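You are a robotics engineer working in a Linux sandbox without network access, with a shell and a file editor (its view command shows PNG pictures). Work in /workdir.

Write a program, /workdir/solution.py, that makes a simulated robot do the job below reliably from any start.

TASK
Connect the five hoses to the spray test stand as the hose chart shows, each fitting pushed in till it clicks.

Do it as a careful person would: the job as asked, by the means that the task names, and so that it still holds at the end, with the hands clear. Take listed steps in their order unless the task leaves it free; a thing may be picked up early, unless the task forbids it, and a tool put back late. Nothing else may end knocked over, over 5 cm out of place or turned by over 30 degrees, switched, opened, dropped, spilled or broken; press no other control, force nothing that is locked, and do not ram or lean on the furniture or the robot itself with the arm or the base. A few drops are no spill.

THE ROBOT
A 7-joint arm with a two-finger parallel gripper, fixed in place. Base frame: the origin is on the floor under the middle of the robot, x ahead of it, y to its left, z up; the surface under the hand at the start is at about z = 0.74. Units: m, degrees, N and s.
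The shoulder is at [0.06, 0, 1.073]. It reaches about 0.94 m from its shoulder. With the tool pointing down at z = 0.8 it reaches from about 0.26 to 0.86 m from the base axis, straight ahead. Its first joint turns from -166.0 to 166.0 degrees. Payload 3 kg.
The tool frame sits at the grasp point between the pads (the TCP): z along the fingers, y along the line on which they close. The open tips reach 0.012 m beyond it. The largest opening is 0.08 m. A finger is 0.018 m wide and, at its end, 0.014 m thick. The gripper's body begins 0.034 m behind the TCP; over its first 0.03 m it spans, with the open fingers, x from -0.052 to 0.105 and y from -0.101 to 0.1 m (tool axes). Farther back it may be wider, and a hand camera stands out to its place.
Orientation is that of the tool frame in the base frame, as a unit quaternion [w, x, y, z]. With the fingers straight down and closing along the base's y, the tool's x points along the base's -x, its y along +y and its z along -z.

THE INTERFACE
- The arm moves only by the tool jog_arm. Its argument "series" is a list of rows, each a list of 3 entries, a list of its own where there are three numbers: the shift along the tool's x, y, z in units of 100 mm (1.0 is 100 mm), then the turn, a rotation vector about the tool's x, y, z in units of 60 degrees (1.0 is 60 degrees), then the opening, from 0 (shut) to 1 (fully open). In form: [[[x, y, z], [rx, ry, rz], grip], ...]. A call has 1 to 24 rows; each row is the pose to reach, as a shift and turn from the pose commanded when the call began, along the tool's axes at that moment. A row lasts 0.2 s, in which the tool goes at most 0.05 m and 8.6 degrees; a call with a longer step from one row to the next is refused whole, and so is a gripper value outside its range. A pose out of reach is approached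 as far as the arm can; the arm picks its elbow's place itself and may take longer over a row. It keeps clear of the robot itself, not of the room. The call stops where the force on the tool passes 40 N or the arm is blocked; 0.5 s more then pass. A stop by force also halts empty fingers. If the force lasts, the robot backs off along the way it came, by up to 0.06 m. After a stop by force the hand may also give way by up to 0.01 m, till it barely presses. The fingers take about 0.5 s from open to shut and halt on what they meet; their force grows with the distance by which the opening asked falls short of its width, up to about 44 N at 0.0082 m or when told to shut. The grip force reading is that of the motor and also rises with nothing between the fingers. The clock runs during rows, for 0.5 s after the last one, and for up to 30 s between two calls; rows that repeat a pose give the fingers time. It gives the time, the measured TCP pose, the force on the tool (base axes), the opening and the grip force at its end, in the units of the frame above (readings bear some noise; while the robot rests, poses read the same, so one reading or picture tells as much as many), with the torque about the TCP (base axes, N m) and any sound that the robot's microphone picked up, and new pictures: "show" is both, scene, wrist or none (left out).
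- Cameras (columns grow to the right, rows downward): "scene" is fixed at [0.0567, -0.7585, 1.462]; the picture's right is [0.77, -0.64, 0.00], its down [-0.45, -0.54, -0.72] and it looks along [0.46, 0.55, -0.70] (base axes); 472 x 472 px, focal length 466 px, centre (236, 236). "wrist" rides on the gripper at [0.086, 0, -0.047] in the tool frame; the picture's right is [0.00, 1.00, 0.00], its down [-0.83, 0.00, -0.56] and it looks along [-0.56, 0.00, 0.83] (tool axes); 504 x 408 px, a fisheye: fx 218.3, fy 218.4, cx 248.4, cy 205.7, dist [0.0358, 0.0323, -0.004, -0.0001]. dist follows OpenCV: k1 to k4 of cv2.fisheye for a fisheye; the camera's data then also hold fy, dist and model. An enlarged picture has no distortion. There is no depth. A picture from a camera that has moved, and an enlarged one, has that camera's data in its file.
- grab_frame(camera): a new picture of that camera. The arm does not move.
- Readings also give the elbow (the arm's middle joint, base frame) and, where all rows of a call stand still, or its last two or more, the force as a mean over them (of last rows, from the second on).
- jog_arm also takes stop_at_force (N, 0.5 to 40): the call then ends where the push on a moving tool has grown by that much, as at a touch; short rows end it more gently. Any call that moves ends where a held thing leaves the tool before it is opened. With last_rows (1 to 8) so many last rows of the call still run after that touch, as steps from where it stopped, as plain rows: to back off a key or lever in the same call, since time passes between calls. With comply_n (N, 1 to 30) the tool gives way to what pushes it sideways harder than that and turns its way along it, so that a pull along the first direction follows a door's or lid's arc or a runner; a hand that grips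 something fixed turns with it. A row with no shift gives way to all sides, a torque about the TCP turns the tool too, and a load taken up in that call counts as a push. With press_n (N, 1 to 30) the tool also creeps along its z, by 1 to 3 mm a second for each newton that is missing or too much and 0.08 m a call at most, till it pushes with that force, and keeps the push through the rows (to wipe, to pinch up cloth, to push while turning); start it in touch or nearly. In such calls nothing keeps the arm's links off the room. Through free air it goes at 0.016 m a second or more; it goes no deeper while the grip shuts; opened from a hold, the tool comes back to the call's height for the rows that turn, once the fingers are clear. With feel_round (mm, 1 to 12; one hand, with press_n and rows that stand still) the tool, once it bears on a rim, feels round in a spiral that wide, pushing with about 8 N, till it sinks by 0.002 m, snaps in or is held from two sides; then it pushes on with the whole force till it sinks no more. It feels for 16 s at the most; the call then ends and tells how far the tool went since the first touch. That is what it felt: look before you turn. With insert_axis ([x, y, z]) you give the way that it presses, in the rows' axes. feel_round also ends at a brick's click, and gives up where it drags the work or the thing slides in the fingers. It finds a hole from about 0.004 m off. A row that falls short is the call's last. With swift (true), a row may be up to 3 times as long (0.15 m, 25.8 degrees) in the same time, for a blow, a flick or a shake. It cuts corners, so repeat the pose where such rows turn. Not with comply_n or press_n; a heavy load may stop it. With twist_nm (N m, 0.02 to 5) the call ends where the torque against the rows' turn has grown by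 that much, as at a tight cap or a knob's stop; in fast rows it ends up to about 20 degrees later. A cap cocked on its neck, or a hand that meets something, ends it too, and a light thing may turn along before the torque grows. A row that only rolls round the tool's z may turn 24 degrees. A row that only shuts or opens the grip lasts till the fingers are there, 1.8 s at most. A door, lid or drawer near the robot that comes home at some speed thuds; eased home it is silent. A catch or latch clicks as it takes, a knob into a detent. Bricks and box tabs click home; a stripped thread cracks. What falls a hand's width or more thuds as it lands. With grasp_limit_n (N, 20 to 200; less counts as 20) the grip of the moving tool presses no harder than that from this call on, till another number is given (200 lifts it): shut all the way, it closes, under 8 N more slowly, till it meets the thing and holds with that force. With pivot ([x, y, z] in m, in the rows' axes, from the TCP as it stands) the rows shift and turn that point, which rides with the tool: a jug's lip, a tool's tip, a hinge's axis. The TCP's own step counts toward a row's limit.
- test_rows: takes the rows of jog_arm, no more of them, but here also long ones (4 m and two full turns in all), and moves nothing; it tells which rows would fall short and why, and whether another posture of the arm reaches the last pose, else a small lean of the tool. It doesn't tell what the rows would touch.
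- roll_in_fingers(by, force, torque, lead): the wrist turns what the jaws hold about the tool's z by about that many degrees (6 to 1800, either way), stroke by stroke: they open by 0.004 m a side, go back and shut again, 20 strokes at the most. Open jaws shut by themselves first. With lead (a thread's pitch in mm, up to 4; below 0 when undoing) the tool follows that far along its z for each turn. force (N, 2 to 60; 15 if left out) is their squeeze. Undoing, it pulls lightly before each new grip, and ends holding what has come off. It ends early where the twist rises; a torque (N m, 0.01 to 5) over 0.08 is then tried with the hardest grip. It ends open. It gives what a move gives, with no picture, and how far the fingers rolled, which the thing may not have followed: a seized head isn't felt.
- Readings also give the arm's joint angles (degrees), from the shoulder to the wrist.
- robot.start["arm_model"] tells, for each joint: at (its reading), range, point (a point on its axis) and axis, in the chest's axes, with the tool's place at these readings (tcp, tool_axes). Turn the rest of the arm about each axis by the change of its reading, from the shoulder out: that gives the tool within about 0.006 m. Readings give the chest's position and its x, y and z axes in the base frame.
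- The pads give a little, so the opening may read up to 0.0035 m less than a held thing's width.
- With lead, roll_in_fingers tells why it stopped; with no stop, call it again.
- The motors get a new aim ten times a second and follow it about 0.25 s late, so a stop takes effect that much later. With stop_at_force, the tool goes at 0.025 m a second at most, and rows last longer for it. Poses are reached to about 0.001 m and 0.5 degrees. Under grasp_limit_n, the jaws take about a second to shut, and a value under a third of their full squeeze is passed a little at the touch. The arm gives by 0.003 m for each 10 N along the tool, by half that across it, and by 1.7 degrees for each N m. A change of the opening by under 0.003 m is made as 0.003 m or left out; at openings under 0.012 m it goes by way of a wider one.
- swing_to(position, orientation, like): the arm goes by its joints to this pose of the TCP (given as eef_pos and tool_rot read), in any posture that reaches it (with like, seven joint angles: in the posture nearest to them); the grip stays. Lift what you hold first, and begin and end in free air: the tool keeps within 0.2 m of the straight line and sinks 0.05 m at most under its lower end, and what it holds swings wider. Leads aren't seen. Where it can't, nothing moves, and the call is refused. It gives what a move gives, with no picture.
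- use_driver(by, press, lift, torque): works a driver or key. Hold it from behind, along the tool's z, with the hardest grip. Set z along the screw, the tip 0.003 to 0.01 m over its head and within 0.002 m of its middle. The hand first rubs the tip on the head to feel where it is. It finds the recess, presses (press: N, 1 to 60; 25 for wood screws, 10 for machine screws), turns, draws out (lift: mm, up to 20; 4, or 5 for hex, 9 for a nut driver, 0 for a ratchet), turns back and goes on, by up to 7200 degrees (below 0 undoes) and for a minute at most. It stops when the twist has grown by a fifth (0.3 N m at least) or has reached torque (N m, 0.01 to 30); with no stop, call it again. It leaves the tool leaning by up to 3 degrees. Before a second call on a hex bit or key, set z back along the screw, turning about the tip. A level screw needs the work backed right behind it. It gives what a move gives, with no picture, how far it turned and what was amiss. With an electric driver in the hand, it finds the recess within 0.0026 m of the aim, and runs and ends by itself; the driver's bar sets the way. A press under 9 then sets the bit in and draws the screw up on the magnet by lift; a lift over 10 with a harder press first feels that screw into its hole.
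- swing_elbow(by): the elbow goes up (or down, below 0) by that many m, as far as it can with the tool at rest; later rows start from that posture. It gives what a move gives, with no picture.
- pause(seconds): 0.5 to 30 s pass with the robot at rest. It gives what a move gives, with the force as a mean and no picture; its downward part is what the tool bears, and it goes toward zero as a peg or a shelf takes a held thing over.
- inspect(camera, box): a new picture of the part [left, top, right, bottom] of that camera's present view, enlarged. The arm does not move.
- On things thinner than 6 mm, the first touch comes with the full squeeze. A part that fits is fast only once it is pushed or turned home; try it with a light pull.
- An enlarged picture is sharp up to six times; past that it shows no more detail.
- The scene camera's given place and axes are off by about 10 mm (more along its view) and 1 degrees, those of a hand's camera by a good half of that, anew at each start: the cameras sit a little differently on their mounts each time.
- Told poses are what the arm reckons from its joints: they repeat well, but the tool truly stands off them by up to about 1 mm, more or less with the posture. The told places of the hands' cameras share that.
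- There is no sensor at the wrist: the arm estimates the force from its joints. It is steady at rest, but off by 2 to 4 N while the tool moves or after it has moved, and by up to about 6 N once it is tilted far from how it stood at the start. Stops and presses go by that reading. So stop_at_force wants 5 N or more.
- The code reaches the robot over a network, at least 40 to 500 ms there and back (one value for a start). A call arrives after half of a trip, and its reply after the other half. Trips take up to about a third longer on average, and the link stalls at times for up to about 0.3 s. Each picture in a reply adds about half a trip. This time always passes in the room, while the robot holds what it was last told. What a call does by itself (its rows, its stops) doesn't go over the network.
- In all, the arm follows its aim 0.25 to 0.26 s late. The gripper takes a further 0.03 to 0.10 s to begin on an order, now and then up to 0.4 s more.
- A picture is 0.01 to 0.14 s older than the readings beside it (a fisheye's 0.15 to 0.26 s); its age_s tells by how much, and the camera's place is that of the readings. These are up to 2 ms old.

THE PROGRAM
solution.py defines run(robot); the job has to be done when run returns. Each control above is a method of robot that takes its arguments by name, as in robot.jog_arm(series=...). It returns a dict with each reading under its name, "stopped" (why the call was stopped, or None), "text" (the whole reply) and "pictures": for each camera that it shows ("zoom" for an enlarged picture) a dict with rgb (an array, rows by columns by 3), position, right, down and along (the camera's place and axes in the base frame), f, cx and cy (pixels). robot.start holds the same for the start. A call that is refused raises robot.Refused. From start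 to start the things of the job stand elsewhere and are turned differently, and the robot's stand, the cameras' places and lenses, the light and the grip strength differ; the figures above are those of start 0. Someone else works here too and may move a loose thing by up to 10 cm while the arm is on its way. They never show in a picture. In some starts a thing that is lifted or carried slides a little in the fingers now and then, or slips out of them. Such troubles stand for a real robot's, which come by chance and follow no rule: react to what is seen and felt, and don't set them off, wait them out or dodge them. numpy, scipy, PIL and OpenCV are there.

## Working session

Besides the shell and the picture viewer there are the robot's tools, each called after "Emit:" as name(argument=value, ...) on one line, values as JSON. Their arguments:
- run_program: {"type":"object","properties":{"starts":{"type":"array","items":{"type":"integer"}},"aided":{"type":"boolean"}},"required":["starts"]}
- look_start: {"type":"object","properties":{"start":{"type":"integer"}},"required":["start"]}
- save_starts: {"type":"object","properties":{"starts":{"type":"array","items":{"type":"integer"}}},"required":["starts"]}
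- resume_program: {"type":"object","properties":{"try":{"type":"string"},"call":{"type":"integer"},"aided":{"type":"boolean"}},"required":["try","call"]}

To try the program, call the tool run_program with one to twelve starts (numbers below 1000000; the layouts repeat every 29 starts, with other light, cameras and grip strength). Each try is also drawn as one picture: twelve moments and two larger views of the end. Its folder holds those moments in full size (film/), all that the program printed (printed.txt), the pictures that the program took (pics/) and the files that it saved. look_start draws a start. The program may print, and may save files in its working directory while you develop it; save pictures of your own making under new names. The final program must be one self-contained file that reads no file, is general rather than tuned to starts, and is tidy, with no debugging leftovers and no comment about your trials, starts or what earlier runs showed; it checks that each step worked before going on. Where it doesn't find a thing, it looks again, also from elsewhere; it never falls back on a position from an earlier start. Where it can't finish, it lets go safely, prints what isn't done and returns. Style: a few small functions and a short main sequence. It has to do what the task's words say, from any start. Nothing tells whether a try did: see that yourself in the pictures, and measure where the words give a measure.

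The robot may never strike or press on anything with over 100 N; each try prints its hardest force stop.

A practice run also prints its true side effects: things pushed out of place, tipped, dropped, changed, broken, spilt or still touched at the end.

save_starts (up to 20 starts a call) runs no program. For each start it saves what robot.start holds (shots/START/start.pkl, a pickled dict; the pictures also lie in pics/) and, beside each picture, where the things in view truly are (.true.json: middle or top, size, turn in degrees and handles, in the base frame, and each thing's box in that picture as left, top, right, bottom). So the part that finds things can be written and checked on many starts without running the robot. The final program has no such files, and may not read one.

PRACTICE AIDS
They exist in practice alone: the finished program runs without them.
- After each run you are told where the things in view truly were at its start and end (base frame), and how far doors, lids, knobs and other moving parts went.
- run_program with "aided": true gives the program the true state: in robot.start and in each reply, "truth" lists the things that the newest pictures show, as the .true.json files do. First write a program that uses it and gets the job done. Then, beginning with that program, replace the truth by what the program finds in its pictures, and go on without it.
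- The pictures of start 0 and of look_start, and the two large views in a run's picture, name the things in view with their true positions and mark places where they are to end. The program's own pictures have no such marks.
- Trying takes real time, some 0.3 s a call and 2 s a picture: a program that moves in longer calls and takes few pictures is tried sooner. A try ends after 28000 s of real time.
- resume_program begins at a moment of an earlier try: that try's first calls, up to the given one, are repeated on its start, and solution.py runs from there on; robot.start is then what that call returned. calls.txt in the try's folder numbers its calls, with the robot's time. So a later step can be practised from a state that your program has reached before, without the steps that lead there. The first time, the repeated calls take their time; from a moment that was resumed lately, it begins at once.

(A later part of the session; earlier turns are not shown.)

```bash
cd /workdir; cat src/30_stand.py src/40_map.py
```

```text
# ---------------------------------------------------------------- finding the stand

def stand_pattern():
    """Points on the stand's upper faces and on the table before it, with their colours."""
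    points, colours = [], []
    for x, y in itertools.product((-0.02, 0.023, 0.042, 0.055, 0.083), np.arange(-0.68, 0.06, 0.0225)):
        tops = [part[4:] for part in PARTS + LABELS if part[0] < x < part[1] and part[2] < y < part[3]]
        top, colour = max(tops, default=(0.0, WOOD))
        if top != PARTS[0][4] or not -0.65 < y < 0.02 or x < 0.03:
            points.append((x, y, top))
            colours.append(colour)
    return np.array(points), np.array(colours, np.float32)


def pattern_match(view, image, poses):
    """How well the stand's colours correlate with the picture, for poses (x, y, yaw) of its middle."""
    points, colours = stand_pattern()
    points = points - PORTS[5] * (1, 1, 0)
    cos, sin = np.cos(np.radians(poses[:, 2:])), np.sin(np.radians(poses[:, 2:]))
    placed = np.stack(np.broadcast_arrays(poses[:, :1] + cos * points[:, 0] - sin * points[:, 1],
                                          poses[:, 1:2] + sin * points[:, 0] + cos * points[:, 1],
                                          TABLE_GUESS + points[:, 2]), -1)
    seen, wanted = view.sample(placed, image), opponent(colours)
    seen, wanted = seen - seen.mean(1, keepdims=True), wanted - wanted.mean(0)
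    return (seen * wanted).sum((1, 2)) / np.sqrt((seen ** 2).sum((1, 2)) * (wanted ** 2).sum() + 1e-6)


def opponent(rgb):
    """Lightness and two strengthened colour differences."""
    return np.sqrt(rgb) @ np.array([[0.33, 1.0, 1.0], [0.33, -1.0, 0.5], [0.33, 0.0, -1.5]], np.float32)


def search_stand(view, guess=None):
    """The frame in which the stand fits the picture best, and that fit (up to 1)."""
    image = opponent(view.rgb.astype(np.float32))
    if guess is None:
        places = grid(np.arange(-1, 1, 0.02), np.arange(-1, 1, 0.02), TABLE_GUESS).reshape(-1, 3)
        places = places[view.shows(places, 40) & (np.abs(np.hypot(*places.T[:2]) - 0.68) < 0.25)]
        poses = np.array([(*p[:2], heading_of(p) + a) for p in places for a in range(-72, 73, 4)])
    else:
        poses = np.array([(*guess.to_base(PORTS[5])[:2], guess.yaw)])
    for blur, step in ((3, 0.0), (2, 0.012), (1.5, 0.006), (1, 0.003), (1, 0.0015)):
        steps = np.array(list(itertools.product(range(-2, 3) if step else [0], repeat=3))) * step * (1, 1, 160)
        poses = (poses[:, None] + steps).reshape(-1, 3)
        smooth = cv2.GaussianBlur(image, None, blur)
        scores = np.concatenate([pattern_match(view, smooth, poses[i:i + 2000]) for i in range(0, len(poses), 2000)])
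        poses = poses[np.argsort(-scores)[:8 if step else 40]]
    x, y, yaw = poses[0]
    return Frame(np.array([x, y, TABLE_GUESS]) - turn("z", yaw) @ (PORTS[5] * (1, 1, 0)), yaw), scores.max()


def find_hole(view, port, reach):
    """The middle of a port's hole, looked for in the ports' plane within reach of port, or None."""
    pixel, rim = 0.0002, 25
    offsets = np.arange(-round(reach / pixel) - rim, round(reach / pixel) + rim + 1) * pixel
    patch = view.sample(port + grid(offsets, offsets, 0.0)[..., ::-1]).astype(np.float32).mean(2)
    radius = np.hypot(*np.mgrid[-rim:rim + 1, -rim:rim + 1]) * pixel
    hole = np.select([radius < 0.0035, radius < 0.0042], [0.0, 1.5], 0.9).astype(np.float32)
    match = cv2.matchTemplate(patch, hole, cv2.TM_CCOEFF_NORMED)
    i, j = np.unravel_index(match.argmax(), match.shape)
    if match[i, j] < 0.72 or min(i, j) == 0 or max(i, j) == len(match) - 1:
        return None
    return port + (0, offsets[j + rim] + pixel * peak_shift(match[i, j - 1:j + 2]),
                   offsets[i + rim] + pixel * peak_shift(match[i - 1:i + 2, j]))


def peak_shift(three):
    return (three[2] - three[0]) / (2 * (2 * three[1] - three[0] - three[2]) + 1e-9)


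def fit_ports(pictures, frame, mount, reach, table=None):
    """The stand's frame and the hand camera's mount that put the ports where the pictures show holes."""
    sights = []
    for picture in pictures:
        view = View(picture, frame, mount)
        for port in PORTS[view.shows(PORTS, 25)]:
            hole = find_hole(view, port, reach)
            if hole is not None:
                sights.append((picture, port, view.project(hole)))

    def misfit(x):
        placed = Frame(x[:3], np.degrees(x[3]))
        pixels = [View(picture, placed, x[4:]).project(port) - pixel for picture, port, pixel in sights]
        return np.concatenate(pixels + [x[4:7] / 0.01, x[7:] / 0.02, [(x[2] - table) / 0.0001 if table else (x[2] - TABLE_GUESS) / 0.01]])

    fit = optimize.least_squares(misfit, np.r_[frame.origin, np.radians(frame.yaw), mount], loss="soft_l1", x_scale=1e-3)
    good = np.hypot(*fit.fun[:-7].reshape(-1, 2).T) < 2.5
    return Frame(fit.x[:3], np.degrees(fit.x[3])), fit.x[4:], int(good.sum())


# ---------------------------------------------------------------- finding fittings and hoses

MAP_CORNER, MAP_CELL, MAP_SIZE, MAP_HEIGHT = np.array([-0.40, -0.95]), 0.001, (600, 1380), 0.004
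MAP_POINTS = grid(*(MAP_CORNER[k] + MAP_CELL * np.arange(MAP_SIZE[k]) for k in (0, 1)), MAP_HEIGHT)
BESIDE_STAND = (MAP_POINTS[..., 0] < 0.003) | (MAP_POINTS[..., 1] > 0.075)
HOSE_STEP = 0.005


def map_value(image, points):
    """What an image over the map's cells holds under these points."""
    cells = ((points[..., :2] - MAP_CORNER) / MAP_CELL).reshape(-1, 2).T
    return ndimage.map_coordinates(image, cells, order=1, mode="nearest").reshape(points.shape[:-1])


def colour_layers(view):
    """For each pixel, its shares of the known tints."""
    table = MAP_POINTS[50::5, :-50:5]
    wood = np.median(view.sample(table)[view.shows(table) & BESIDE_STAND[50::5, :-50:5]], axis=0)
    logs = np.log((view.rgb + 10.0) / (wood + 10))
    distance = np.square((logs[..., :2] - logs[..., 1:])[..., None, :] - list(TINTS.values())).sum(-1)
    shares = np.exp((distance.min(-1, keepdims=True) - distance) / 0.08)
    return (shares / shares.sum(-1, keepdims=True)).astype(np.float32)


class Map:
    """The table's colours, as seen in pictures that were all taken from one place."""

    def __init__(self, views):
        self.eye = views[0].position
        layers = np.zeros((*MAP_SIZE, len(TINTS)), np.float32)
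        for view in views:
            shown = view.shows(MAP_POINTS, 2)
            layers[shown] = view.sample(MAP_POINTS, colour_layers(view))[shown]
        self.layers = {name: np.ascontiguousarray(layers[..., index]) for name, index in LAYER.items()}

    def along_sight(self, points, z):
        """Where the lines of sight through these points pass the height z."""
        return self.eye + (points - self.eye) * ((self.eye[2] - z) / (self.eye[2] - points[..., 2]))[..., None]

    def share(self, colour, points):
        return map_value(self.layers[colour], self.along_sight(points, MAP_HEIGHT))


@dataclass(eq=False)
class Fitting:
    colour: str
    tip: np.ndarray
    heading: float
    fit: float
    port: int = None
    mate: "Fitting" = None
    hose: np.ndarray = None

    def point(self, behind_tip):
        return self.tip - behind_tip * direction(self.heading)

    @property
    def whole_length(self):
        return HOSE_LENGTH[self.colour] + 2 * FITTING_LENGTH

    @property
    def tethered(self):
        return self.mate.port is not None


def fitting_pattern():
    """Points (from the tip) on a fitting's visible side and beside it, with the weights of its colour and of grey there."""
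    rows = []
    for front, rear, radius, sides, colour, grey in (
            (2, 12, 2.7, (-1, 1), 0, 0.5), (14, 21, 7, (-5, -2.5, 0, 2.5, 5), -0.5, 1),
            (23, 38, 7.5, (-6, -3, 0, 3, 6), 1, 0), (40, 43, 5, (-3, 0, 3), 1, 0), (46, 52, 3, (-1, 1), 0.5, 0),
            (14, 38, 0, (-9, 9), -0.5, 0), (44, 52, 0, (-6.5, 6.5), -0.5, 0), (4, 11, 0, (-5.5, 5.5), -0.3, -0.3)):
        for back, side in itertools.product(np.arange(front, rear + 0.1, 1.5), sides):
            rows.append((-back / 1000, side / 1000, np.sqrt(max(radius ** 2 - side ** 2, 0)) / 1000, colour, grey))
    rows = np.array(rows)
    return rows[:, :3], rows[:, 3:] / rows[:, 3:].clip(0).sum()


FITTING_POINTS, FITTING_WEIGHTS = fitting_pattern()


def fitting_match(seen, colour, tips, headings):
    """How well fittings with these tips and headings agree with the map (up to 1)."""
    sight = seen.eye - tips
    rolls = -np.degrees(np.arctan2((sight * direction(headings + 90)).sum(1), sight[:, 2]))
    points = tips[:, None] + FITTING_POINTS @ (turn("z", headings) @ turn("x", rolls)).transpose(0, 2, 1)
    return seen.share(colour, points) @ FITTING_WEIGHTS[:, 0] + seen.share("grey", points) @ FITTING_WEIGHTS[:, 1]


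def fit_fitting(seen, colour, middle):
    """The lying fitting that agrees best with the map, with its coloured body about this middle."""
    poses = np.array([(*middle[:2], heading) for heading in range(0, 360, 15)], float)
    for step in (0.002, 0.001, 0.0004):
        steps = np.array(list(itertools.product(range(-2, 3), repeat=3))) * step * (1, 1, 1500)
        poses = (poses[:, None] + steps[:: 5 if step == 0.002 else 1]).reshape(-1, 3)
        tips = np.c_[poses[:, :2], np.full(len(poses), FITTING_RADIUS)] + 0.032 * direction(poses[:, 2])
        scores = fitting_match(seen, colour, tips, poses[:, 2])
        best = np.argsort(-scores)[:2]
        poses = poses[best]
    return Fitting(colour, tips[best[0]], wrap(poses[0, 2]), scores[best[0]])


def loose_fittings(seen, colour, plugged=()):
    """The fittings of this colour that lie on the table, the clearest first."""
    thick = cv2.GaussianBlur(seen.layers[colour], None, 4)
    peaks = (thick > 0.64) & (thick == ndimage.maximum_filter(thick, 11)) & BESIDE_STAND
    middles = MAP_POINTS[peaks][np.argsort(-thick[peaks])][:20]
    taken, found = [seen.along_sight(fitting.point(0.03), FITTING_RADIUS) for fitting in plugged], []
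    for fitting in sorted((fit_fitting(seen, colour, middle) for middle in middles), key=lambda f: -f.fit):
        if fitting.fit > 0.58 and all(length(fitting.point(0.03) - other) > 0.012 for other in taken):
            taken.append(fitting.point(0.03))
            found.append(fitting)
    return found


def plugged_fitting(seen, port, expected):
    """The fitting that sticks in this port, or None."""
    tips = PORTS[port] + grid(np.arange(0.002, 0.0175, 0.0005), np.arange(-0.002, 0.0021, 0.001), 0.0).reshape(-1, 3)
    scores = {colour: fitting_match(seen, colour, tips, np.zeros(len(tips))) for colour in HOSE_LENGTH}
    colour = max(scores, key=lambda name: scores[name].max())
    if scores[colour].max() > (0.35 if expected else 0.55):
        return Fitting(colour, tips[scores[colour].argmax()], 0.0, scores[colour].max(), port)


def follow_hose(seen, start, others):
    """Smooth lines of a fitting's colour: for each fitting that one leads to, its cost and its points.

    Under None is the best line of the hose's length, wherever it ends.
    """
    covered = sum(seen.layers[colour] for colour in HOSE_LENGTH if colour != start.colour)
    own = cv2.GaussianBlur(seen.layers[start.colour], None, 2)
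    unlike = 1 - np.maximum(np.minimum(own / 0.78, 1), 0.6 * cv2.GaussianBlur(covered, None, 1))
    rears = {other: seen.along_sight(other.point(FITTING_LENGTH), MAP_HEIGHT) for other in [start] + others}
    lines, headings, costs = rears.pop(start)[None, None], np.array([start.heading + 180]), np.zeros(1)
    bends, steps, best = np.array([0, -3, 3, -7, 7, -13, 13, -22, 22]), HOSE_LENGTH[start.colour] / HOSE_STEP, {}
    for step in range(1, int(steps * 1.2)):
        headings = (headings[:, None] + bends).ravel()
        points = np.repeat(lines[:, -1], len(bends), 0) + HOSE_STEP * direction(headings)
        costs = (costs[:, None] + (bends / 20) ** 2).ravel() + 2 * map_value(unlike, points)
        order = np.argsort(costs)[:900]
        cells = np.round(np.c_[points[order, :2] / 0.0015, headings[order] / 7])
        keep = order[np.sort(np.unique(cells, axis=0, return_index=True)[1])[:250]]
        lines = np.concatenate([lines[keep // len(bends)], points[keep, None]], 1)
        headings, costs = headings[keep], costs[keep]
        if step == int(steps):
            best[None] = (costs[0] + 25, lines[0])
        for other, rear in rears.items():
            totals = (costs + (length(lines[:, -1] - rear) / 0.004) ** 2 + (wrap(headings - other.heading) / 25) ** 2
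                      + min(((step - steps) / 4) ** 2, 15))
            if totals.min() < best.get(other, (80,))[0]:
                best[other] = (totals.min(), lines[totals.argmin()])
    return best


def as_charted(one, other):
    return bool(other) and any({one.port, other.port} == set(hose[1:]) for hose in CHART)


def pair_up(seen, fittings):
    """Give each of these fittings, all of one colour, its hose and the mate at that hose's other end."""
    routes = {one: follow_hose(seen, one, [other for other in fittings if other is not one]) for one in fittings}
    costs = {}
    for order in itertools.permutations(fittings + [None] * (len(fittings) % 2)):
        pairs = frozenset(frozenset(pair) for pair in zip(order[::2], order[1::2]))
        costs[pairs] = sum(routes[one].get(other, (80,))[0] - 20 * as_charted(one, other) for pair in pairs
                           for one, other in itertools.permutations(pair) if one)
    for pair in min(costs, key=costs.get):
        for one, other in itertools.permutations(pair):
            if one:
                one.mate, one.hose = other, routes[one].get(other, routes[one][None])[1]


def unseen_mate(fitting):
    """A stand-in for the fitting at a hose's other end, which is only good for pulling that end out."""
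    heading = heading_of(fitting.hose[-1] - fitting.hose[-4])
    fitting.mate = Fitting(fitting.colour, fitting.hose[-1] + FITTING_LENGTH * direction(heading), heading, 0.0,
                           mate=fitting, hose=fitting.hose[::-1])
    return fitting.mate


def lift_hose(seen, fitting):
    """Place a fitting's hose at its true height: it is so stiff that the ports hold it up."""
    ends = [PORT_HEIGHT if end.port is not None else HOSE_RADIUS for end in (fitting, fitting.mate)]
    fitting.hose = seen.along_sight(fitting.hose, np.interp(np.linspace(0, 1, len(fitting.hose)), (0.15, 0.85), ends))


def draw_line(image, points, radius, value):
    cells = np.round((np.array(points)[:, :2] - MAP_CORNER) / MAP_CELL)[:, ::-1].astype(np.int32)
    cv2.polylines(image, [cells], False, float(value), round(2 * radius / MAP_CELL))


def widened(heights, margin):
    return cv2.dilate(heights, cv2.getStructuringElement(cv2.MORPH_ELLIPSE, (2 * round(margin / MAP_CELL) + 1,) * 2))


def stand_heights():
    heights = np.zeros(MAP_SIZE, np.float32)
    for x0, x1, y0, y1, top, *_ in PARTS + [(0, 0.008, y - 0.011, y + 0.011, 0.047) for y in PORTS[:, 1]]:
        (i0, j0), (i1, j1) = np.round(([(x0, y0), (x1, y1)] - MAP_CORNER) / MAP_CELL).astype(int)
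        heights[i0:i1 + 1, j0:j1 + 1] = np.maximum(heights[i0:i1 + 1, j0:j1 + 1], top)
    return heights


WIDE_STAND = widened(stand_heights(), 0.009)


def height_map(seen, fittings, held_up=()):
    """How high things stand over each cell of the map, widened by a margin; held_up are hoses in the air."""
    heights = np.float32(2 * HOSE_RADIUS) * (BESIDE_STAND & (sum(seen.layers[name] for name in HOSE_LENGTH) > 0.5))
    for f in fittings:
        draw_line(heights, seen.along_sight(np.array([f.point(0.02), f.point(0.038)]), MAP_HEIGHT), 0.0125, 0)
    lines = [((f.tip, f.point(0.05)), HOSE_RADIUS) for f in fittings]
    lines += [((f.point(0.02), f.point(0.035)), FITTING_RADIUS) for f in fittings]
    lines += [(pair, HOSE_RADIUS) for hose in held_up for pair in zip(hose, hose[1:])]
    for points, radius in sorted(lines, key=lambda line: line[0][0][2] + line[1]):
        draw_line(heights, points, radius, points[0][2] + radius)
    return widened(np.maximum(heights, stand_heights()), 0.002)


class Layout:
    """What a look from above tells: the fittings in the ports, the loose ones, their hoses and all heights."""

    def __init__(self, seen, clicked=()):
        found = (plugged_fitting(seen, port, port in clicked) for port in range(len(PORTS)))
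        self.plugged = {fitting.port: fitting for fitting in found if fitting}
        self.loose = []
        for colour in HOSE_LENGTH:
            plugged = [fitting for fitting in self.plugged.values() if fitting.colour == colour]
            missing = 2 * sum(hose[0] == colour for hose in CHART) - len(plugged)
            loose = loose_fittings(seen, colour, plugged)[:max(missing, 0)]
            pair_up(seen, plugged + loose)
            self.loose += loose + [unseen_mate(fitting) for fitting in plugged + loose if not fitting.mate]
        fittings = self.loose + list(self.plugged.values())
        for fitting in fittings:
            lift_hose(seen, fitting)
        self.seen, self.firm = seen, height_map(seen, fittings)
        self.heights = height_map(seen, fittings, [fitting.hose for fitting in self.plugged.values()])

    def room_beside(self, fitting):
        """For each cell of the map, the distance to the nearest thing other than this fitting's hose."""
        free = np.uint8(self.heights == 0)
        draw_line(free, fitting.hose, 0.007, 1)
        for end in (fitting, fitting.mate):
            draw_line(free, (end.tip, end.point(0.038)), 0.012, 1)
        return cv2.distanceTransform(free, cv2.DIST_L2, 5) * MAP_CELL
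```

```bash
cd /workdir; cat src/50_plan.py src/55_survey.py
```

```text
# ---------------------------------------------------------------- planning grips and ways

def points_of(*ranges):
    """All points made of these x, y and z, given in mm."""
    return np.array(list(itertools.product(*ranges))) / 1000


FINGER = np.vstack([points_of(np.linspace(-9, 9, 5), np.linspace(0, 14, 4), [12]),
                    points_of([-9, 0, 9], [0, 8, 16], [4]), points_of([-9, 9], [0, 10, 20], [-10, -22])])
HAND = np.vstack([points_of([-20, 0, 20], np.linspace(-101, 101, 25), [-34]),
                  points_of([-32, 32], np.linspace(-101, 101, 25), [-50, -75]),
                  points_of(range(-24, 25, 8), [-101, 101], [-42, -75]),
                  points_of([-52], [-16, 0, 16], [-46, -85]), points_of([75, 86, 97, 107], range(-21, 22, 7), [-47])])
BODY = 0.031

Plug = namedtuple("Plug", "hold port lean")
Shift = namedtuple("Shift", "cost hold goal")
Rake = namedtuple("Rake", "cost hold start end")


def by_cost(option):
    return option[0]


def hand_is_clear(layout, pose, opening, in_port=False):
    """The hand's body may brush hoses in the air. In a port so may its fingers, and it may come close to the stand."""
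    finger = FINGER + (0, opening / 2, 0)
    fingers, hand = (pose.position + part @ pose.axes.T for part in (np.vstack([finger, finger * (1, -1, 1)]), HAND))
    checks = [(hand, layout.firm)]
    checks += [(fingers, layout.firm)] if in_port else [(fingers, layout.heights), (hand, WIDE_STAND)]
    return all((points[:, 2] > map_value(heights, points)).all() for points, heights in checks)


def low_pose(point, heading, tilt):
    """The hand over a point, with its fingertips just above the table."""
    lowest = 0.012 * np.cos(np.radians(tilt)) + 0.009 * np.sin(np.radians(abs(tilt)))
    return Pose(np.array([point[0], point[1], lowest + TIP_GAP]), heading, tilt)


def can_come_down(arm, layout, pose, opening):
    return arm.reaches(pose) and arm.reaches(pose.shifted(up(0.04))) and hand_is_clear(layout, pose, opening)


def hose_place(fitting, behind):
    """The point so far behind a fitting's tip, and the heading toward the tip there."""
    if behind < FITTING_LENGTH:
        return fitting.point(behind), fitting.heading
    index = np.clip(round((behind - FITTING_LENGTH) / HOSE_STEP), 2, len(fitting.hose) - 3)
    return fitting.hose[index], heading_of(fitting.hose[index - 2] - fitting.hose[index + 2])


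@dataclass
class Hold:
    """A grip on a fitting or on its hose, so far behind the tip. If flipped, the hand's camera is on the tip's side."""
    fitting: Fitting
    behind: float = BODY
    tilt: float = 0.0
    flipped: bool = False
    skew: float = 0.0

    @property
    def on_fitting(self):
        return self.behind < FITTING_LENGTH

    @property
    def thickness(self):
        return 2 * (FITTING_RADIUS if self.on_fitting else HOSE_RADIUS)

    @property
    def opening(self):
        skew = np.radians(abs(self.skew))
        return (self.thickness + 0.009) / np.cos(skew) + 0.018 * np.tan(skew)

    @property
    def pose(self):
        point, heading = hose_place(self.fitting, self.behind)
        return low_pose(point, heading + self.skew + 180 * self.flipped, self.tilt)

    def laid_at(self, tip, heading):
        """The hand's pose when the held end lies straight on the table, with this tip and heading."""
        return low_pose(tip - self.behind * direction(heading), heading + 180 * self.flipped, self.tilt)

    def hanging(self, pose, share):
        """The pose from which the whole hose hangs in the air, back from this one by a share of its length."""
        tail = self.fitting.whole_length - self.behind + 0.02
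        return pose.shifted(-share * tail * direction(pose.heading + 180 * self.flipped)).at_height(tail)

    def overstretch(self, pose):
        """By how much the hose is too short to reach from its plugged end to the hand."""
        if not self.fitting.tethered:
            return 0.0
        span = pose.position - 0.03 * direction(pose.heading + 180 * self.flipped) - self.fitting.mate.point(0.065)
        return max(length(span) + 0.1 + self.behind - self.fitting.whole_length, 0.0)


def body_hold(fitting, tilt):
    """The hold for plugging a fitting in; leaning fingers take it farther back."""
    return Hold(fitting, BODY + 0.00016 * tilt, tilt)


def at_port(port, depth, tilt, roll):
    """The pose that holds a fitting, taken with this tilt, with its tip so deep in a port."""
    held = body_hold(None, tilt).laid_at(np.zeros(3), 0).position - up(FITTING_RADIUS)
    return Pose(PORTS[port] + (depth, 0, 0) + turn("x", roll) @ held, 0.0, tilt, roll)


def port_leans(arm, layout, port):
    """The tilts and rolls with which the hand can push a fitting home in a port, the most upright first."""
    leans = sorted(itertools.product(range(0, 29, 2), range(-20, 21, 4)), key=lambda lean: lean[0] + 1.2 * abs(lean[1]))
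    leans = [lean for lean in leans if arm.reaches(at_port(port, NIPPLE + 0.012, *lean))
             and hand_is_clear(layout, at_port(port, NIPPLE + 0.001, *lean), FITTING_OPENING, in_port=True)]
    return [lean for lean in leans if lean[0] <= leans[0][0] + 12]


def side_of(port):
    """1 for the left port of a hose, -1 for its right one."""
    return 1 if any(port == left for _, left, _ in CHART) else -1


def plan_plug(arm, layout, fitting, port):
    """A way to take a fitting from where it lies to a port, or None.

    A hose that is plugged in at its other end has to bend into a plain bow on the way, with no curl.
    """
    for tilt, roll in port_leans(arm, layout, port) if fitting.fit > 0.65 else ():
        hold = body_hold(fitting, tilt)
        curls = fitting.tethered and side_of(port) * arm.unwound(hold.pose) < -90
        if not curls and can_come_down(arm, layout, hold.pose, FITTING_OPENING):
            return Plug(hold, port, (tilt, roll))


def plan_way(arm, layout, hold, start, goal):
    """A pose by way of which the hand gets from start to goal low, clear of the stand and without tugging."""
    def cost(via):
        poses = arm.between(start, via, 0.015) + arm.between(via, goal, 0.015)
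        blocked = any(not arm.reaches(p) or not hand_is_clear(layout, p, 0.016) for p in poses)
        return via.position[2] + 0.001 * len(poses) + 10 * max(map(hold.overstretch, poses)) + 10 * blocked

    poses, options = [start] + arm.between(start, goal, 0.01), []
    for part, turned, out, z in itertools.product((0, 0.5, 1), (0, 0.5, 1), (0, 0.05), (0.07, 0.10, 0.13)):
        place, lean = (poses[round(share * (len(poses) - 1))] for share in (part, turned))
        options.append(replace(lean, position=place.at_height(z).position - (out, 0, 0)))
    via = min(options, key=cost)
    if cost(via) > 10:
        raise Trouble("no clear way was found")
    return via


def free_holds(arm, layout, fitting, doubt):
    """The holds at or near this fitting for which the hand has room, with their costs, the best first."""
    options, farthest = [], fitting.whole_length / 2 if fitting.tethered else 0.1
    behinds = [BODY] * bool(fitting.fit > 0.65) + list(np.arange(0.06, farthest + 0.005, 0.01))
    for behind, tilt, flipped, skew in itertools.product(behinds, (0, 10, -10), (False, True), (0, -15, 15, -30, 30)):
        hold = Hold(fitting, behind, tilt, flipped, skew)
        if not (hold.on_fitting and skew) and not (flipped and 0 < hose_place(fitting, behind)[1] < 135):
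            options.append((behind + 0.00008 * skew ** 2 + 0.004 * abs(tilt) + 0.02 * flipped + doubt(fitting), hold))
    options.sort(key=by_cost)
    return (option for option in options if can_come_down(arm, layout, option[1].pose, option[1].opening))


def in_work_area(points, colour, margin=0.0):
    """Whether points lie where a hose of this colour hinders plugging the ones whose turn comes earlier."""
    left_end = 0.1 if colour == CHART[-1][0] else -0.06
    return (points[..., 0] > -0.21 - margin) & (points[..., 1] < left_end + margin)


def parking_lanes(layout, fitting):
    """Straight lanes for a loose hose outside the work area, as (cost, tip, heading), the best first.

    The longest hoses go along the table's front, the others rather to the left of the stand.
    """
    lanes = list(itertools.product(range(-300, -235, 10), range(-720, -550, 20), [-90]))
    if fitting.whole_length < 0.5:
        lanes += itertools.product(range(-300, 181, 20), range(140, 311, 10), range(0, 91, 15))
    tips, headings = np.array(lanes) * (0.001, 0.001, 0), np.array(lanes)[:, 2]
    lines = tips[:, None] - np.linspace(0, fitting.whole_length, 25)[:, None] * direction(headings)[:, None]
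    edge = np.minimum(lines[..., 0] - TABLE_FRONT, TABLE_LEFT - lines[..., 1]).min(1)
    rooms = map_value(layout.room_beside(fitting), lines)
    costs = (4 * (0.055 - rooms[:, :4]).clip(0).max(1) + 3 * (0.05 - rooms).clip(0).mean(1) + (0.09 - edge).clip(0)
             + 0.1 * np.abs(tips[:, 1]) + 0.0004 * headings.clip(0))
    for other in set(layout.loose) - {fitting, fitting.mate}:
        costs += 2 * (0.05 - length(lines - other.point(BODY)).min(1)).clip(0)
    fits = (edge > 0.05) & ~in_work_area(lines, fitting.colour, 0.025).any(1)
    return [(costs[index], tips[index], headings[index]) for index in np.argsort(costs) if fits[index]]


def resting_places(layout, fitting):
    """Places for a half plugged hose's loose end where it stays put, as (cost, tip, heading), the best first."""
    room, side, places = layout.room_beside(fitting), -side_of(fitting.mate.port), []
    for swing, share in itertools.product(range(-20, 81, 5), (0.76, 0.82, 0.88)):
        tip = PORTS[fitting.mate.port] * (1, 1, 0) + share * fitting.whole_length * direction(side * (180 - swing))
        heading = side * (180 - swing * (3.6 - 2.5 * share))
        body = tip - BODY * direction(heading)
        if TABLE_FRONT + 0.05 < body[0] < -0.11:
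            places.append((0.3 * abs(body[0] + 0.16) + 6 * max(0.045 - map_value(room, body), 0)
                           + 2 * max(0.03 - length(tip - fitting.tip), 0), tip, heading))
    return sorted(places, key=by_cost)


def can_lay(arm, layout, hold, tip, heading):
    """Whether the held end can be laid down with this tip and heading, and be taken up again later."""
    goal, regrip = hold.laid_at(tip, heading), body_hold(None, 0).laid_at(tip, heading)
    way = [goal] if hold.fitting.tethered else [hold.hanging(goal, 1), goal]
    poses = way + [regrip.shifted(slack * direction(heading)) for slack in (-0.02, 0.02)]
    return (abs(arm.unwound(goal) - arm.unwound(hold.pose)) < 225 and all(map(arm.reaches, poses))
            and not arm.near_mast(*way) and can_come_down(arm, layout, goal.shifted(up(0.01)), 0.016))


def places_for(layout, fitting):
    return (resting_places if fitting.tethered else parking_lanes)(layout, fitting)


def plan_shift(arm, layout, fitting, doubt):
    """The best way to take a hose by this end and lay it where it is out of the way and easy to grip, or None."""
    places = sorted(((cost + doubt(fitting), *place) for cost, *place in places_for(layout, fitting)), key=by_cost)
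    holds = itertools.islice(free_holds(arm, layout, fitting, doubt), 12)
    covered = 1 - layout.seen.share(fitting.colour, fitting.hose).min()
    for (hold_cost, hold), (place_cost, tip, heading) in itertools.product(holds, places):
        if can_lay(arm, layout, hold, tip, heading):
            return Shift(hold_cost + place_cost + 0.2 * covered, hold, hold.laid_at(tip, heading))


def plan_rake(arm, layout, fitting, doubt):
    """The best way to draw a hose away from the stand with shut fingers, or None."""
    room, options = layout.room_beside(fitting), []
    for behind, gap, tilt in itertools.product(
            np.arange(0.06, fitting.whole_length / 2 + 0.005, 0.01), (0.015, 0.021, 0.029), (10, 15, 0, 25)):
        point, heading = hose_place(fitting, behind)
        if point[0] > -0.22 and point[2] < 0.01 and 35 < abs(heading) < 145:
            start = low_pose(point + (gap, 0, 0), 0, tilt)
            end = low_pose((min(point[0] - 0.025, -0.115), point[1]), 0, tilt)
            swept = (map_value(room, np.linspace(point, end.position - (0.035, 0, 0), 12)) < 0.012).mean()
            options.append(Rake(0.3 + behind + 1.5 * swept + gap + doubt(fitting), Hold(fitting, behind), start, end))
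    options.sort(key=by_cost)
    return next((rake for rake in options if can_come_down(arm, layout, rake.start, 0) and arm.reaches(rake.end)), None)


# ---------------------------------------------------------------- looking

def box_round(centre, *half_sizes):
    return centre + np.array(list(itertools.product((-1, 1), repeat=3))) * half_sizes


def locate_stand(arm):
    """Find the stand roughly in the scene picture, and then better from above with the hand's camera."""
    picture = arm.robot.start["pictures"]["scene"]
    for _ in range(3):
        arm.frame, _ = search_stand(View(picture))
        arm.swing(camera_at((-0.15, PORTS[5, 1] + 0.05, 0.42), 0, -10))
        above = View(arm.robot.grab_frame(camera="wrist")["pictures"]["wrist"])
        for guess in (arm.frame, None):
            frame, score = search_stand(above, guess)
            if score > 0.62:
                arm.frame = frame
                return
        picture = arm.robot.grab_frame(camera="scene")["pictures"]["scene"]
    raise Trouble("the stand was not found")


def look_at_ports(arm):
    """Pictures of the ports from several sides."""
    pictures = []
    for y, heading, tilt, distance in ((-0.56, -10, 24, 0.22), (-0.50, -38, 5, 0.24), (-0.44, 25, 5, 0.24),
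                                       (-0.28, 0, 0, 0.22), (-0.14, -30, 0, 0.24), (-0.09, 30, 0, 0.24)):
        target = np.array([0, y, PORT_HEIGHT])
        elevation = np.radians(46 - tilt)
        pose = camera_at(target - distance * (direction(heading) * np.cos(elevation) - up(np.sin(elevation))),
                         heading, tilt)
        (arm.move if pictures else arm.swing)(pose)
        arm.rest()
        pictures.append(arm.look(box_round(target, 0.0, 0.11, 0.02)).picture)
    return pictures


def look_at_table(arm, aside=0.0):
    rise(arm)
    arm.swing(camera_at((-0.16, -0.25 + aside, 0.52), 0, -25))
    arm.rest()
    return Map([arm.look(box_round((x, y, 0), x + 0.38, half_width, 0))
                for x, y, half_width in ((-0.11, 0.16, 0.24), (-0.17, -0.64, 0.22), (-0.17, -0.25, 0.2))])


def look_closely(arm, pose):
    """Go over a pose, and map what lies round it."""
    arm.swing(arm.within_reach(pose.at_height(CLEAR_HEIGHT)))
    arm.rest()
    return Map([arm.look(box_round(pose.position * (1, 1, 0), 0.07, 0.07, 0))])


def feel_table(arm):
    """The table's height in the base frame, felt with shut fingers at a bare spot."""
    room = cv2.distanceTransform(np.uint8(height_map(look_at_table(arm), []) == 0), cv2.DIST_L2, 5)
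    spots = [low_pose(p, 0, 0) for p in points_of(range(-270, -70, 20), range(-700, 100, 20))]
    spot = max((s for s in spots if arm.reaches(s) and arm.reaches(s.at_height(CLEAR_HEIGHT))),
               key=lambda s: min(map_value(room, s.position), 60) - 20 * abs(s.position[1] - PORTS[5, 1]))
    arm.swing(spot.at_height(CLEAR_HEIGHT))
    arm.opening = 0.0
    arm.move(spot.shifted(up(0.04)))
    arm.move(spot.shifted(up(0.01)), step=0.01)
    if not arm.travel(spot.shifted(up(-0.011)), step=0.001, stop_at_force=6):
        raise Trouble("the table was not felt")
    return arm.frame.origin[2] + arm.position[2] - (spot.position[2] - TIP_GAP)


def survey(arm):
    """Place the stand and the hand's camera well enough to hit the ports."""
    locate_stand(arm)
    pictures = look_at_ports(arm)
    arm.frame, arm.mount, _ = fit_ports(pictures, arm.frame, arm.mount, 0.02)
    arm.frame, arm.mount, holes = fit_ports(pictures, arm.frame, arm.mount, 0.006)
    if holes < 10:
        raise Trouble("too few ports were seen")
    arm.frame, arm.mount, _ = fit_ports(pictures, arm.frame, arm.mount, 0.006, table=feel_table(arm))
```

```bash
cd /workdir; cat src/60_act.py src/70_main.py; cat dev/log.py
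```

```text
# ---------------------------------------------------------------- handling hoses

def rise(arm):
    """Straight up out of the hoses, and on to a height from which the arm can swing."""
    for z in (0.08, CLEAR_HEIGHT):
        if arm.position[2] < z - 0.005:
            arm.move(arm.within_reach(arm.pose.at_height(z)))


def come_down(arm, pose, opening):
    """Lower the fingers to a pose, slowly and stopping at a touch."""
    arm.opening = opening
    arm.move(pose.shifted(up(0.04)), pose.shifted(up(0.017)), step=0.0075, stop_at_force=10)
    arm.travel(pose, step=0.0025, stop_at_force=6)
    if arm.position[2] > pose.position[2] + 0.0022:
        raise Trouble("something lies under the fingers")
    arm.settle(pose)


def close_on(arm, hold):
    arm.grip(0.0, grasp_limit_n=200 if hold.on_fitting else 25)
    check_hold(arm, hold)


def check_hold(arm, hold):
    if not hold.thickness - 0.0035 < arm.width < hold.thickness + 0.002:
        raise Trouble(f"the fingers stand {arm.width * 1000:.0f} mm apart")


def onto_hose(arm, hold, pose):
    """A pose that was planned at a place of a hose, moved to where a close look shows that hose."""
    near, (point, heading) = look_closely(arm, pose), hose_place(hold.fitting, hold.behind)
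    shifts = np.arange(-0.007, 0.0071, 0.0005)[:, None] * direction(heading + 90)
    patch = points_of((-6, -3, 0, 3, 6), np.linspace(-3, 3, 7), [0]) @ turn("z", heading).T
    shares = near.share(hold.fitting.colour, point + shifts[:, None] + patch).mean(1) - 10 * length(shifts)
    if shares.max() < 0.5:
        raise Trouble("the hose is no longer where it was")
    return pose.shifted(shifts[shares.argmax()])


def onto_fitting(arm, hold):
    """The pose of a hold on a fitting, after a close look at that fitting."""
    found = fit_fitting(look_closely(arm, hold.pose), hold.fitting.colour, hold.fitting.point(0.032))
    if found.fit < 0.65 or length(found.tip - hold.fitting.tip) > 0.008:
        raise Trouble("the fitting is no longer where it was")
    return replace(hold, fitting=found).pose


def take(arm, hold):
    come_down(arm, onto_fitting(arm, hold) if hold.on_fitting else onto_hose(arm, hold, hold.pose), hold.opening)
    close_on(arm, hold)
    arm.move(arm.pose.shifted(up(0.03)), step=0.02, stop_at_force=14)


def carry(arm, layout, hold, goal):
    """Take what the fingers hold to goal by a low way, stopping if the hose catches or pulls taut."""
    arm.move(plan_way(arm, layout, hold, arm.pose, goal), goal, step=0.02, stop_at_force=14)
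    check_hold(arm, hold)


def carry_hanging(arm, hold, goal):
    """Peel a loose hose off the table, carry it over the others and draw it out straight behind goal."""
    start, lifted, over = arm.pose, hold.hanging(arm.pose, 0.45), hold.hanging(goal, 1)
    lifted = lifted.shifted((min(max(start.position[0], -0.13) - lifted.position[0], 0), 0, 0))
    for leg in ((start.at_height(max(0.35 * lifted.position[2], 0.14)), lifted), (over,), (goal,)):
        poses = [pose for begin, end in zip((arm.pose, *leg), leg) for pose in arm.between(begin, end, 0.025)]
        stopped = arm.travel(*map(arm.within_reach, poses))
        if stopped not in (None, OUT_OF_REACH):
            raise Trouble(stopped)
        check_hold(arm, hold)
    arm.settle(goal)


def set_down(arm, pose):
    """Lower what the fingers hold, and open them so wide that a bent hose cannot wedge between them."""
    arm.travel(pose.shifted(up(0.002)), step=0.005, stop_at_force=8)
    arm.grip(0.04)


def lay_down(arm, layout, hold, goal):
    if hold.fitting.tethered:
        carry(arm, layout, hold, goal.shifted(up(0.035)))
    else:
        carry_hanging(arm, hold, goal.shifted(up(0.035)))
    set_down(arm, goal)


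def rake_out(arm, rake):
    come_down(arm, onto_hose(arm, rake.hold, rake.start), 0.0)
    arm.move(rake.end, step=0.005, stop_at_force=12)
    arm.move(arm.pose.shifted((0.004, 0, 0.015)))


def shift_hose(arm, layout, shift):
    take(arm, shift.hold)
    lay_down(arm, layout, shift.hold, shift.goal)


def depth_in(arm, port, lean):
    return arm.position[0] - at_port(port, 0.0, *lean).position[0]


def nudge(arm, shift):
    """A small move from where the hand is told to be; tells whether something clicked."""
    arm.jog([shift @ arm.axes])
    return "snap" in str(arm.reading.get("heard"))


def push_home(arm, port, lean):
    """Push the held fitting into the port before it, giving way to side forces; tells whether it clicked."""
    idle, felt = arm.force, False
    arm.travel(at_port(port, 0.005, *lean), step=0.002, stop_at_force=9)
    clicked = "snap" in str(arm.reading.get("heard"))
    for _ in range(24):
        force = arm.force - idle
        if clicked or -force[0] > 33 or arm.width < FITTING_RADIUS:
            break
        if -force[0] > 12 and depth_in(arm, port, lean) < 0.0045 and not felt:
            nudge(arm, force * (1, 0, 0) / ARM_STIFFNESS)
            arm.jog(np.zeros((4, 3)), press_n=9, feel_round=6, insert_axis=arm.axes[0].tolist())
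            felt, clicked = True, "snap" in str(arm.reading.get("heard"))
        else:
            clicked = nudge(arm, np.r_[0.0015 if -force[0] < 24 else 0.001, np.clip(force[1:] / 8000, -0.0008, 0.0008)])
    if clicked:
        nudge(arm, np.array([0.001, 0, 0]))
    nudge(arm, np.array([min(arm.force[0] - idle[0] + 2, 0) / ARM_STIFFNESS, 0, 0]))
    return clicked


def pull_out(arm, layout, hold):
    """Draw the held fitting back from a port, and lay it on the table."""
    arm.move(arm.pose.shifted((-0.025, 0, 0)), step=0.0015, stop_at_force=36)
    check_hold(arm, hold)
    arm.move(arm.pose.shifted(up(0.03)), step=0.02, stop_at_force=14)
    for _, tip, heading in places_for(layout, hold.fitting):
        if can_lay(arm, layout, hold, tip, heading):
            return lay_down(arm, layout, hold, hold.laid_at(tip, heading))
    raise Trouble("there is no room to lay a hose down")


def plug(arm, layout, hold, port, lean):
    """Push a fitting home. A hose's first end comes from the left, so that the other end is left lying there."""
    before = at_port(port, -0.01, *lean)
    take(arm, hold)
    if not hold.fitting.tethered:
        carry_hanging(arm, hold, Pose(PORTS[port] + (-0.13, 0.04, 0.045), -85, lean[0]))
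    carry(arm, layout, hold, before.shifted(up(0.032)))
    arm.move(before, step=0.005, stop_at_force=10)
    arm.settle(before)
    check_hold(arm, hold)
    if not push_home(arm, port, lean):
        check_hold(arm, hold)
        pull_out(arm, layout, hold)
        raise Trouble("the fitting did not click")
    arm.grip(FITTING_OPENING)
    arm.move(arm.pose.shifted((-0.006, 0, 0.035)), step=0.015)


def unplug(arm, layout, fitting):
    leans = port_leans(arm, layout, fitting.port)
    if not leans:
        raise Trouble("a port cannot be got at")
    hold, pose = body_hold(fitting, leans[0][0]), at_port(fitting.port, fitting.tip[0], *leans[0])
    arm.swing(arm.within_reach(pose.shifted((-0.04, 0, 0)).at_height(CLEAR_HEIGHT)))
    come_down(arm, pose, FITTING_OPENING)
    close_on(arm, hold)
    pull_out(arm, layout, hold)


def let_go(arm):
    """After a setback: lay what the fingers still hold down before the stand, open them and rise."""
    if arm.opening == 0 and arm.width > 0.002:
        arm.travel(arm.pose.shifted((-0.15 - arm.position[0], 0, 0)), step=0.005, stop_at_force=10)
        (x, y, z), pose = arm.position, arm.pose
        aside = np.clip(y + np.copysign(z, PORTS[3, 1] - y), -0.6, 0.2)
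        set_down(arm, arm.within_reach(low_pose((x, aside), pose.heading, pose.tilt)))
    elif arm.opening == 0:
        arm.grip(FITTING_OPENING)
    rise(arm)


# ---------------------------------------------------------------- the job

RANDOM = np.random.default_rng(0)


def misplaced(layout, clicked):
    """A fitting that sticks in a port but is not home or does not belong there, or None."""
    for colour, *ports in CHART[::-1]:
        for port, partner in (ports, ports[::-1]):
            fitting = layout.plugged.get(port)
            if not fitting:
                continue
            other = layout.plugged.get(partner)
            wrong_mate = fitting.mate is not other and (fitting.tethered or (other and other.colour == colour))
            if fitting.colour != colour or wrong_mate or port not in clicked or fitting.tip[0] < NIPPLE - 0.0032:
                return fitting


def in_the_way(fitting):
    return in_work_area(np.vstack([fitting.hose, fitting.tip, fitting.mate.tip]), fitting.colour).any()


def distance_to_hose(fittings, end):
    return min(length(np.vstack([end.hose, end.tip, end.mate.tip]) - f.point(BODY)).min() for f in fittings)


def plan_rearranging(arm, layout, penalties, doubt):
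    """The best way to shift a hose by one of the ends in penalties, or to rake one that cannot be gripped, or None."""
    shifts = {end: plan_shift(arm, layout, end, doubt) for end in penalties}
    rakes = [plan_rake(arm, layout, end, doubt) for end in shifts if not (shifts[end] or shifts.get(end.mate))]
    return min(filter(None, [*shifts.values(), *rakes]), default=None,
               key=lambda step: step.cost + penalties[step.hold.fitting] + doubt(step.hold.fitting))


def plan_step(arm, layout, hose, tried, setbacks):
    """The next step for a hose of the chart: clear the work area, plug an end in, or else make an end free.

    tried holds the places of the ends that were worked on since the last click.
    """
    def doubt(end):
        """A random cost that grows with setbacks and vain tries at this end, so that other ways get their turn."""
        tries = sum(length(end.tip - place) < 0.015 for place in tried)
        return RANDOM.uniform(0, 0.002 + 0.15 * tries + 0.03 * (setbacks + max(len(tried) - 10, 0)))

    colour, left, right = hose
    loose = [end for end in layout.loose if not end.tethered]
    blocking = list(filter(in_the_way, loose))
    port = left if right in layout.plugged else right
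    ends = ([layout.plugged[begun].mate for begun in (left, right) if begun in layout.plugged]
            or [end for end in blocking if end.colour == colour] or [end for end in loose if end.colour == colour])
    ends.sort(key=lambda end: (-round((end.tip + end.mate.tip)[0], 3), end.tip[1]))
    if not any(set(blocking) <= {end, end.mate} for end in ends):
        wanted_last = {end: 0.5 * (end in ends and len(ends) == 2) for end in blocking if doubt(end) < 0.16}
        if step := plan_rearranging(arm, layout, wanted_last, doubt):
            return step
    for end in ends:
        if doubt(end) < 0.16 and (step := plan_plug(arm, layout, end, port)):
            return step
    nearest_first = {end: 5 * distance_to_hose(ends, end) for end in loose + ends if ends}
    if step := plan_rearranging(arm, layout, nearest_first, doubt):
        return step
    raise Trouble(f"the {colour} hose cannot be got at")


def carry_out(arm, layout, step):
    if isinstance(step, Plug):
        plug(arm, layout, *step)
    elif isinstance(step, Shift):
        shift_hose(arm, layout, step)
    else:
        rake_out(arm, step)


def connect_hoses(arm, clicked):
    """Look and take one step, over and over, till a look shows every port filled as the chart asks."""
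    setbacks, tried = 0, []
    for _ in range(40):
        try:
            layout = Layout(look_at_table(arm, aside=(0, 0.05, -0.05)[setbacks // 2 % 3]), clicked)
            clicked &= set(layout.plugged)
            if wrong := misplaced(layout, clicked):
                clicked.discard(wrong.port)
                unplug(arm, layout, wrong)
                continue
            to_do = [hose for hose in CHART if not clicked.issuperset(hose[1:])]
            if not to_do or len(tried) > 30:
                return
            step = plan_step(arm, layout, to_do[0], tried, setbacks)
            tried.append(step.hold.fitting.tip)
            carry_out(arm, layout, step)
            if isinstance(step, Plug):
                clicked.add(step.port)
                setbacks, tried = 0, []
        except Trouble as trouble:
            print("Setback:", trouble)
            recover(arm)
            setbacks += 1
            if setbacks > 20:
                return


def recover(arm):
    for _ in range(2):
        try:
            return let_go(arm)
        except Trouble:
            arm.grip(max(arm.opening, FITTING_OPENING))


def run(robot):
    arm, clicked = Arm(robot), set()
    for _ in range(3):
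        try:
            survey(arm)
            connect_hoses(arm, clicked)
            break
        except Trouble as trouble:
            print("Setback:", trouble)
    recover(arm)
    missing = [name for port, name in enumerate(PORT_NAMES) if port not in clicked]
    print("Not connected: " + ", ".join(missing) if missing else "All five hoses are connected.")

# ---- development logging (not part of the final program)
import pickle, builtins, os
np.set_printoptions(precision=4, suppress=True, linewidth=200)
_LOG = open('log.txt', 'w'); _S = {'n': 0, 'arm': None, 'calls': 0}
def _log(*a):
    t = _S['arm'].reading['clock'] if _S['arm'] else 0
    builtins.print('%4d %5.0f' % (_S['calls'], t), *a, file=_LOG, flush=True)
def print(*a): _log('PRINT', *a)
def _d(x):
    if isinstance(x, Fitting): return '%s(%d,%d,h%d,f%.2f)' % (x.colour, x.tip[0]*1e3, x.tip[1]*1e3, x.heading, x.fit)
    if isinstance(x, Pose): return 'P(%.1f,%.1f,%.1f|%d,%d,%d)' % (*x.position*1e3, x.heading, x.tilt, x.roll)
    if isinstance(x, Hold): return '%s s%d t%d%s k%d' % (_d(x.fitting), x.behind*1e3, x.tilt, 'F' * x.flipped, x.skew)
    if isinstance(x, Plug): return 'plug %s %s %s' % (_d(x.hold), x.port, x.lean)
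    if isinstance(x, Shift): return '%s c%.2f -> %s' % (_d(x.hold), x.cost, _d(x.goal))
    if isinstance(x, Rake): return '%s %s %s' % (_d(x.hold), _d(x.start), _d(x.end))
    if isinstance(x, (Arm, Layout, np.ndarray, Map)): return ''
    if isinstance(x, float): return '%.3f' % x
    return str(x)
def _wrap(name, before=True, after=None):
    if name not in globals(): return
    f = globals()[name]
    def g(*a, **k):
        if before: _log(name, *filter(None, map(_d, a)))
        r = f(*a, **k)
        if after: after(r, *a)
        return r
    globals()[name] = g
class _Spy:
    def __init__(s, r): s._r = r; s.start = r.start; s.Refused = r.Refused
    def __getattr__(s, n):
        def call(**k):
            _S['calls'] += 1
            r = getattr(s._r, n)(**k)
            if r.get('stopped') or r.get('heard') not in (None, 'snap'):
                a = _S['arm']; old = a.reading; a.reading = r
                if 'eef_pos' in r: _log('    ', n, _d(a.pose), 'F', a.force.round(0), 'w%.1f' % (a.width*1e3), str(r.get('stopped')).replace('stopped in ', '').replace('the force on the tool ', '')[:50], r.get('heard') or '')
                a.reading = old
            return r
        return call
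_init = Arm.__init__
def _arm_init(self, robot): _init(self, _Spy(robot)); _S['arm'] = self
Arm.__init__ = _arm_init
_map = Map.__init__
def _map_init(self, views):
    _map(self, views); a = _S['arm']; _S['n'] += 1; self.n = _S['n']
    pickle.dump(dict(frame=(a.frame.origin, a.frame.yaw), mount=a.mount, tiles=[v.picture for v in views], call=_S['calls']), open('%s%03d.pkl' % ('map' if len(views) > 1 else 'near', _S['n']), 'wb'))
Map.__init__ = _map_init
_lay = Layout.__init__
def _lay_init(self, seen, *a):
    _lay(self, seen, *a)
    _log('LAYOUT', seen.n, 'plugged', ' '.join('%d%s%.1f' % (p, f.colour[0], f.tip[0]*1e3) for p, f in self.plugged.items()), 'loose', ' '.join('%s(%d,%d,%d)' % (f.colour[0] if f.fit else '?', f.tip[0]*1e3, f.tip[1]*1e3, f.heading) for f in self.loose))
Layout.__init__ = _lay_init
for _n in ('plug', 'rake_out', 'shift_hose', 'pull_out', 'unplug'): _wrap(_n)
_wrap('survey', False, lambda r, a: _log('survey', a.frame.origin, '%.2f' % a.frame.yaw, a.mount))
_wrap('feel_table', False, lambda r, a: _log('table %.4f' % r, 'seen %.4f' % a.frame.origin[2]))
#_wrap('close_on', False, lambda r, a, *k: _log('     closed w%.1f' % (a.width*1e3), _d(a.pose)))
_wrap('enter_port', False, lambda r, a, p, l: _log('     entered %.1f' % (depth_in(a, p, l)*1e3), (a.position - at_port(p, 0, *l).position)[1:]*1e3, a.reading['joint angles']))
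_wrap('nudge', False, lambda r, a, s: _S.setdefault('f', []).append('%d' % -a.force[0]))
_wrap('push_home', False, lambda r, a, p, l: _log('     home %s %.1f' % (r, depth_in(a, p, l)*1e3), ((a.position - at_port(p, 0, *l).position)[1:]*1e3).round(1), ' '.join(_S.pop('f', [])), a.force.round(0), 'j6 %d' % a.reading['joint angles'][5]))
def _truth(r, a, hold):
    if 'truth' in a.robot.start and a.position[2] > 0.12:
        t = a.robot.grab_frame(camera='scene')['truth']
        t = t['things'] if isinstance(t, dict) else t
        _log('     hang', _d(a.pose), 'w%.1f' % (a.width*1e3), [((a.frame.from_base(np.array(x['centre']))*1e3).round().astype(int).tolist(), x.get('tilt')) for x in t if x['name'] == hold.fitting.colour + ' hose fitting'])
_wrap('check_hold', False, _truth)
```

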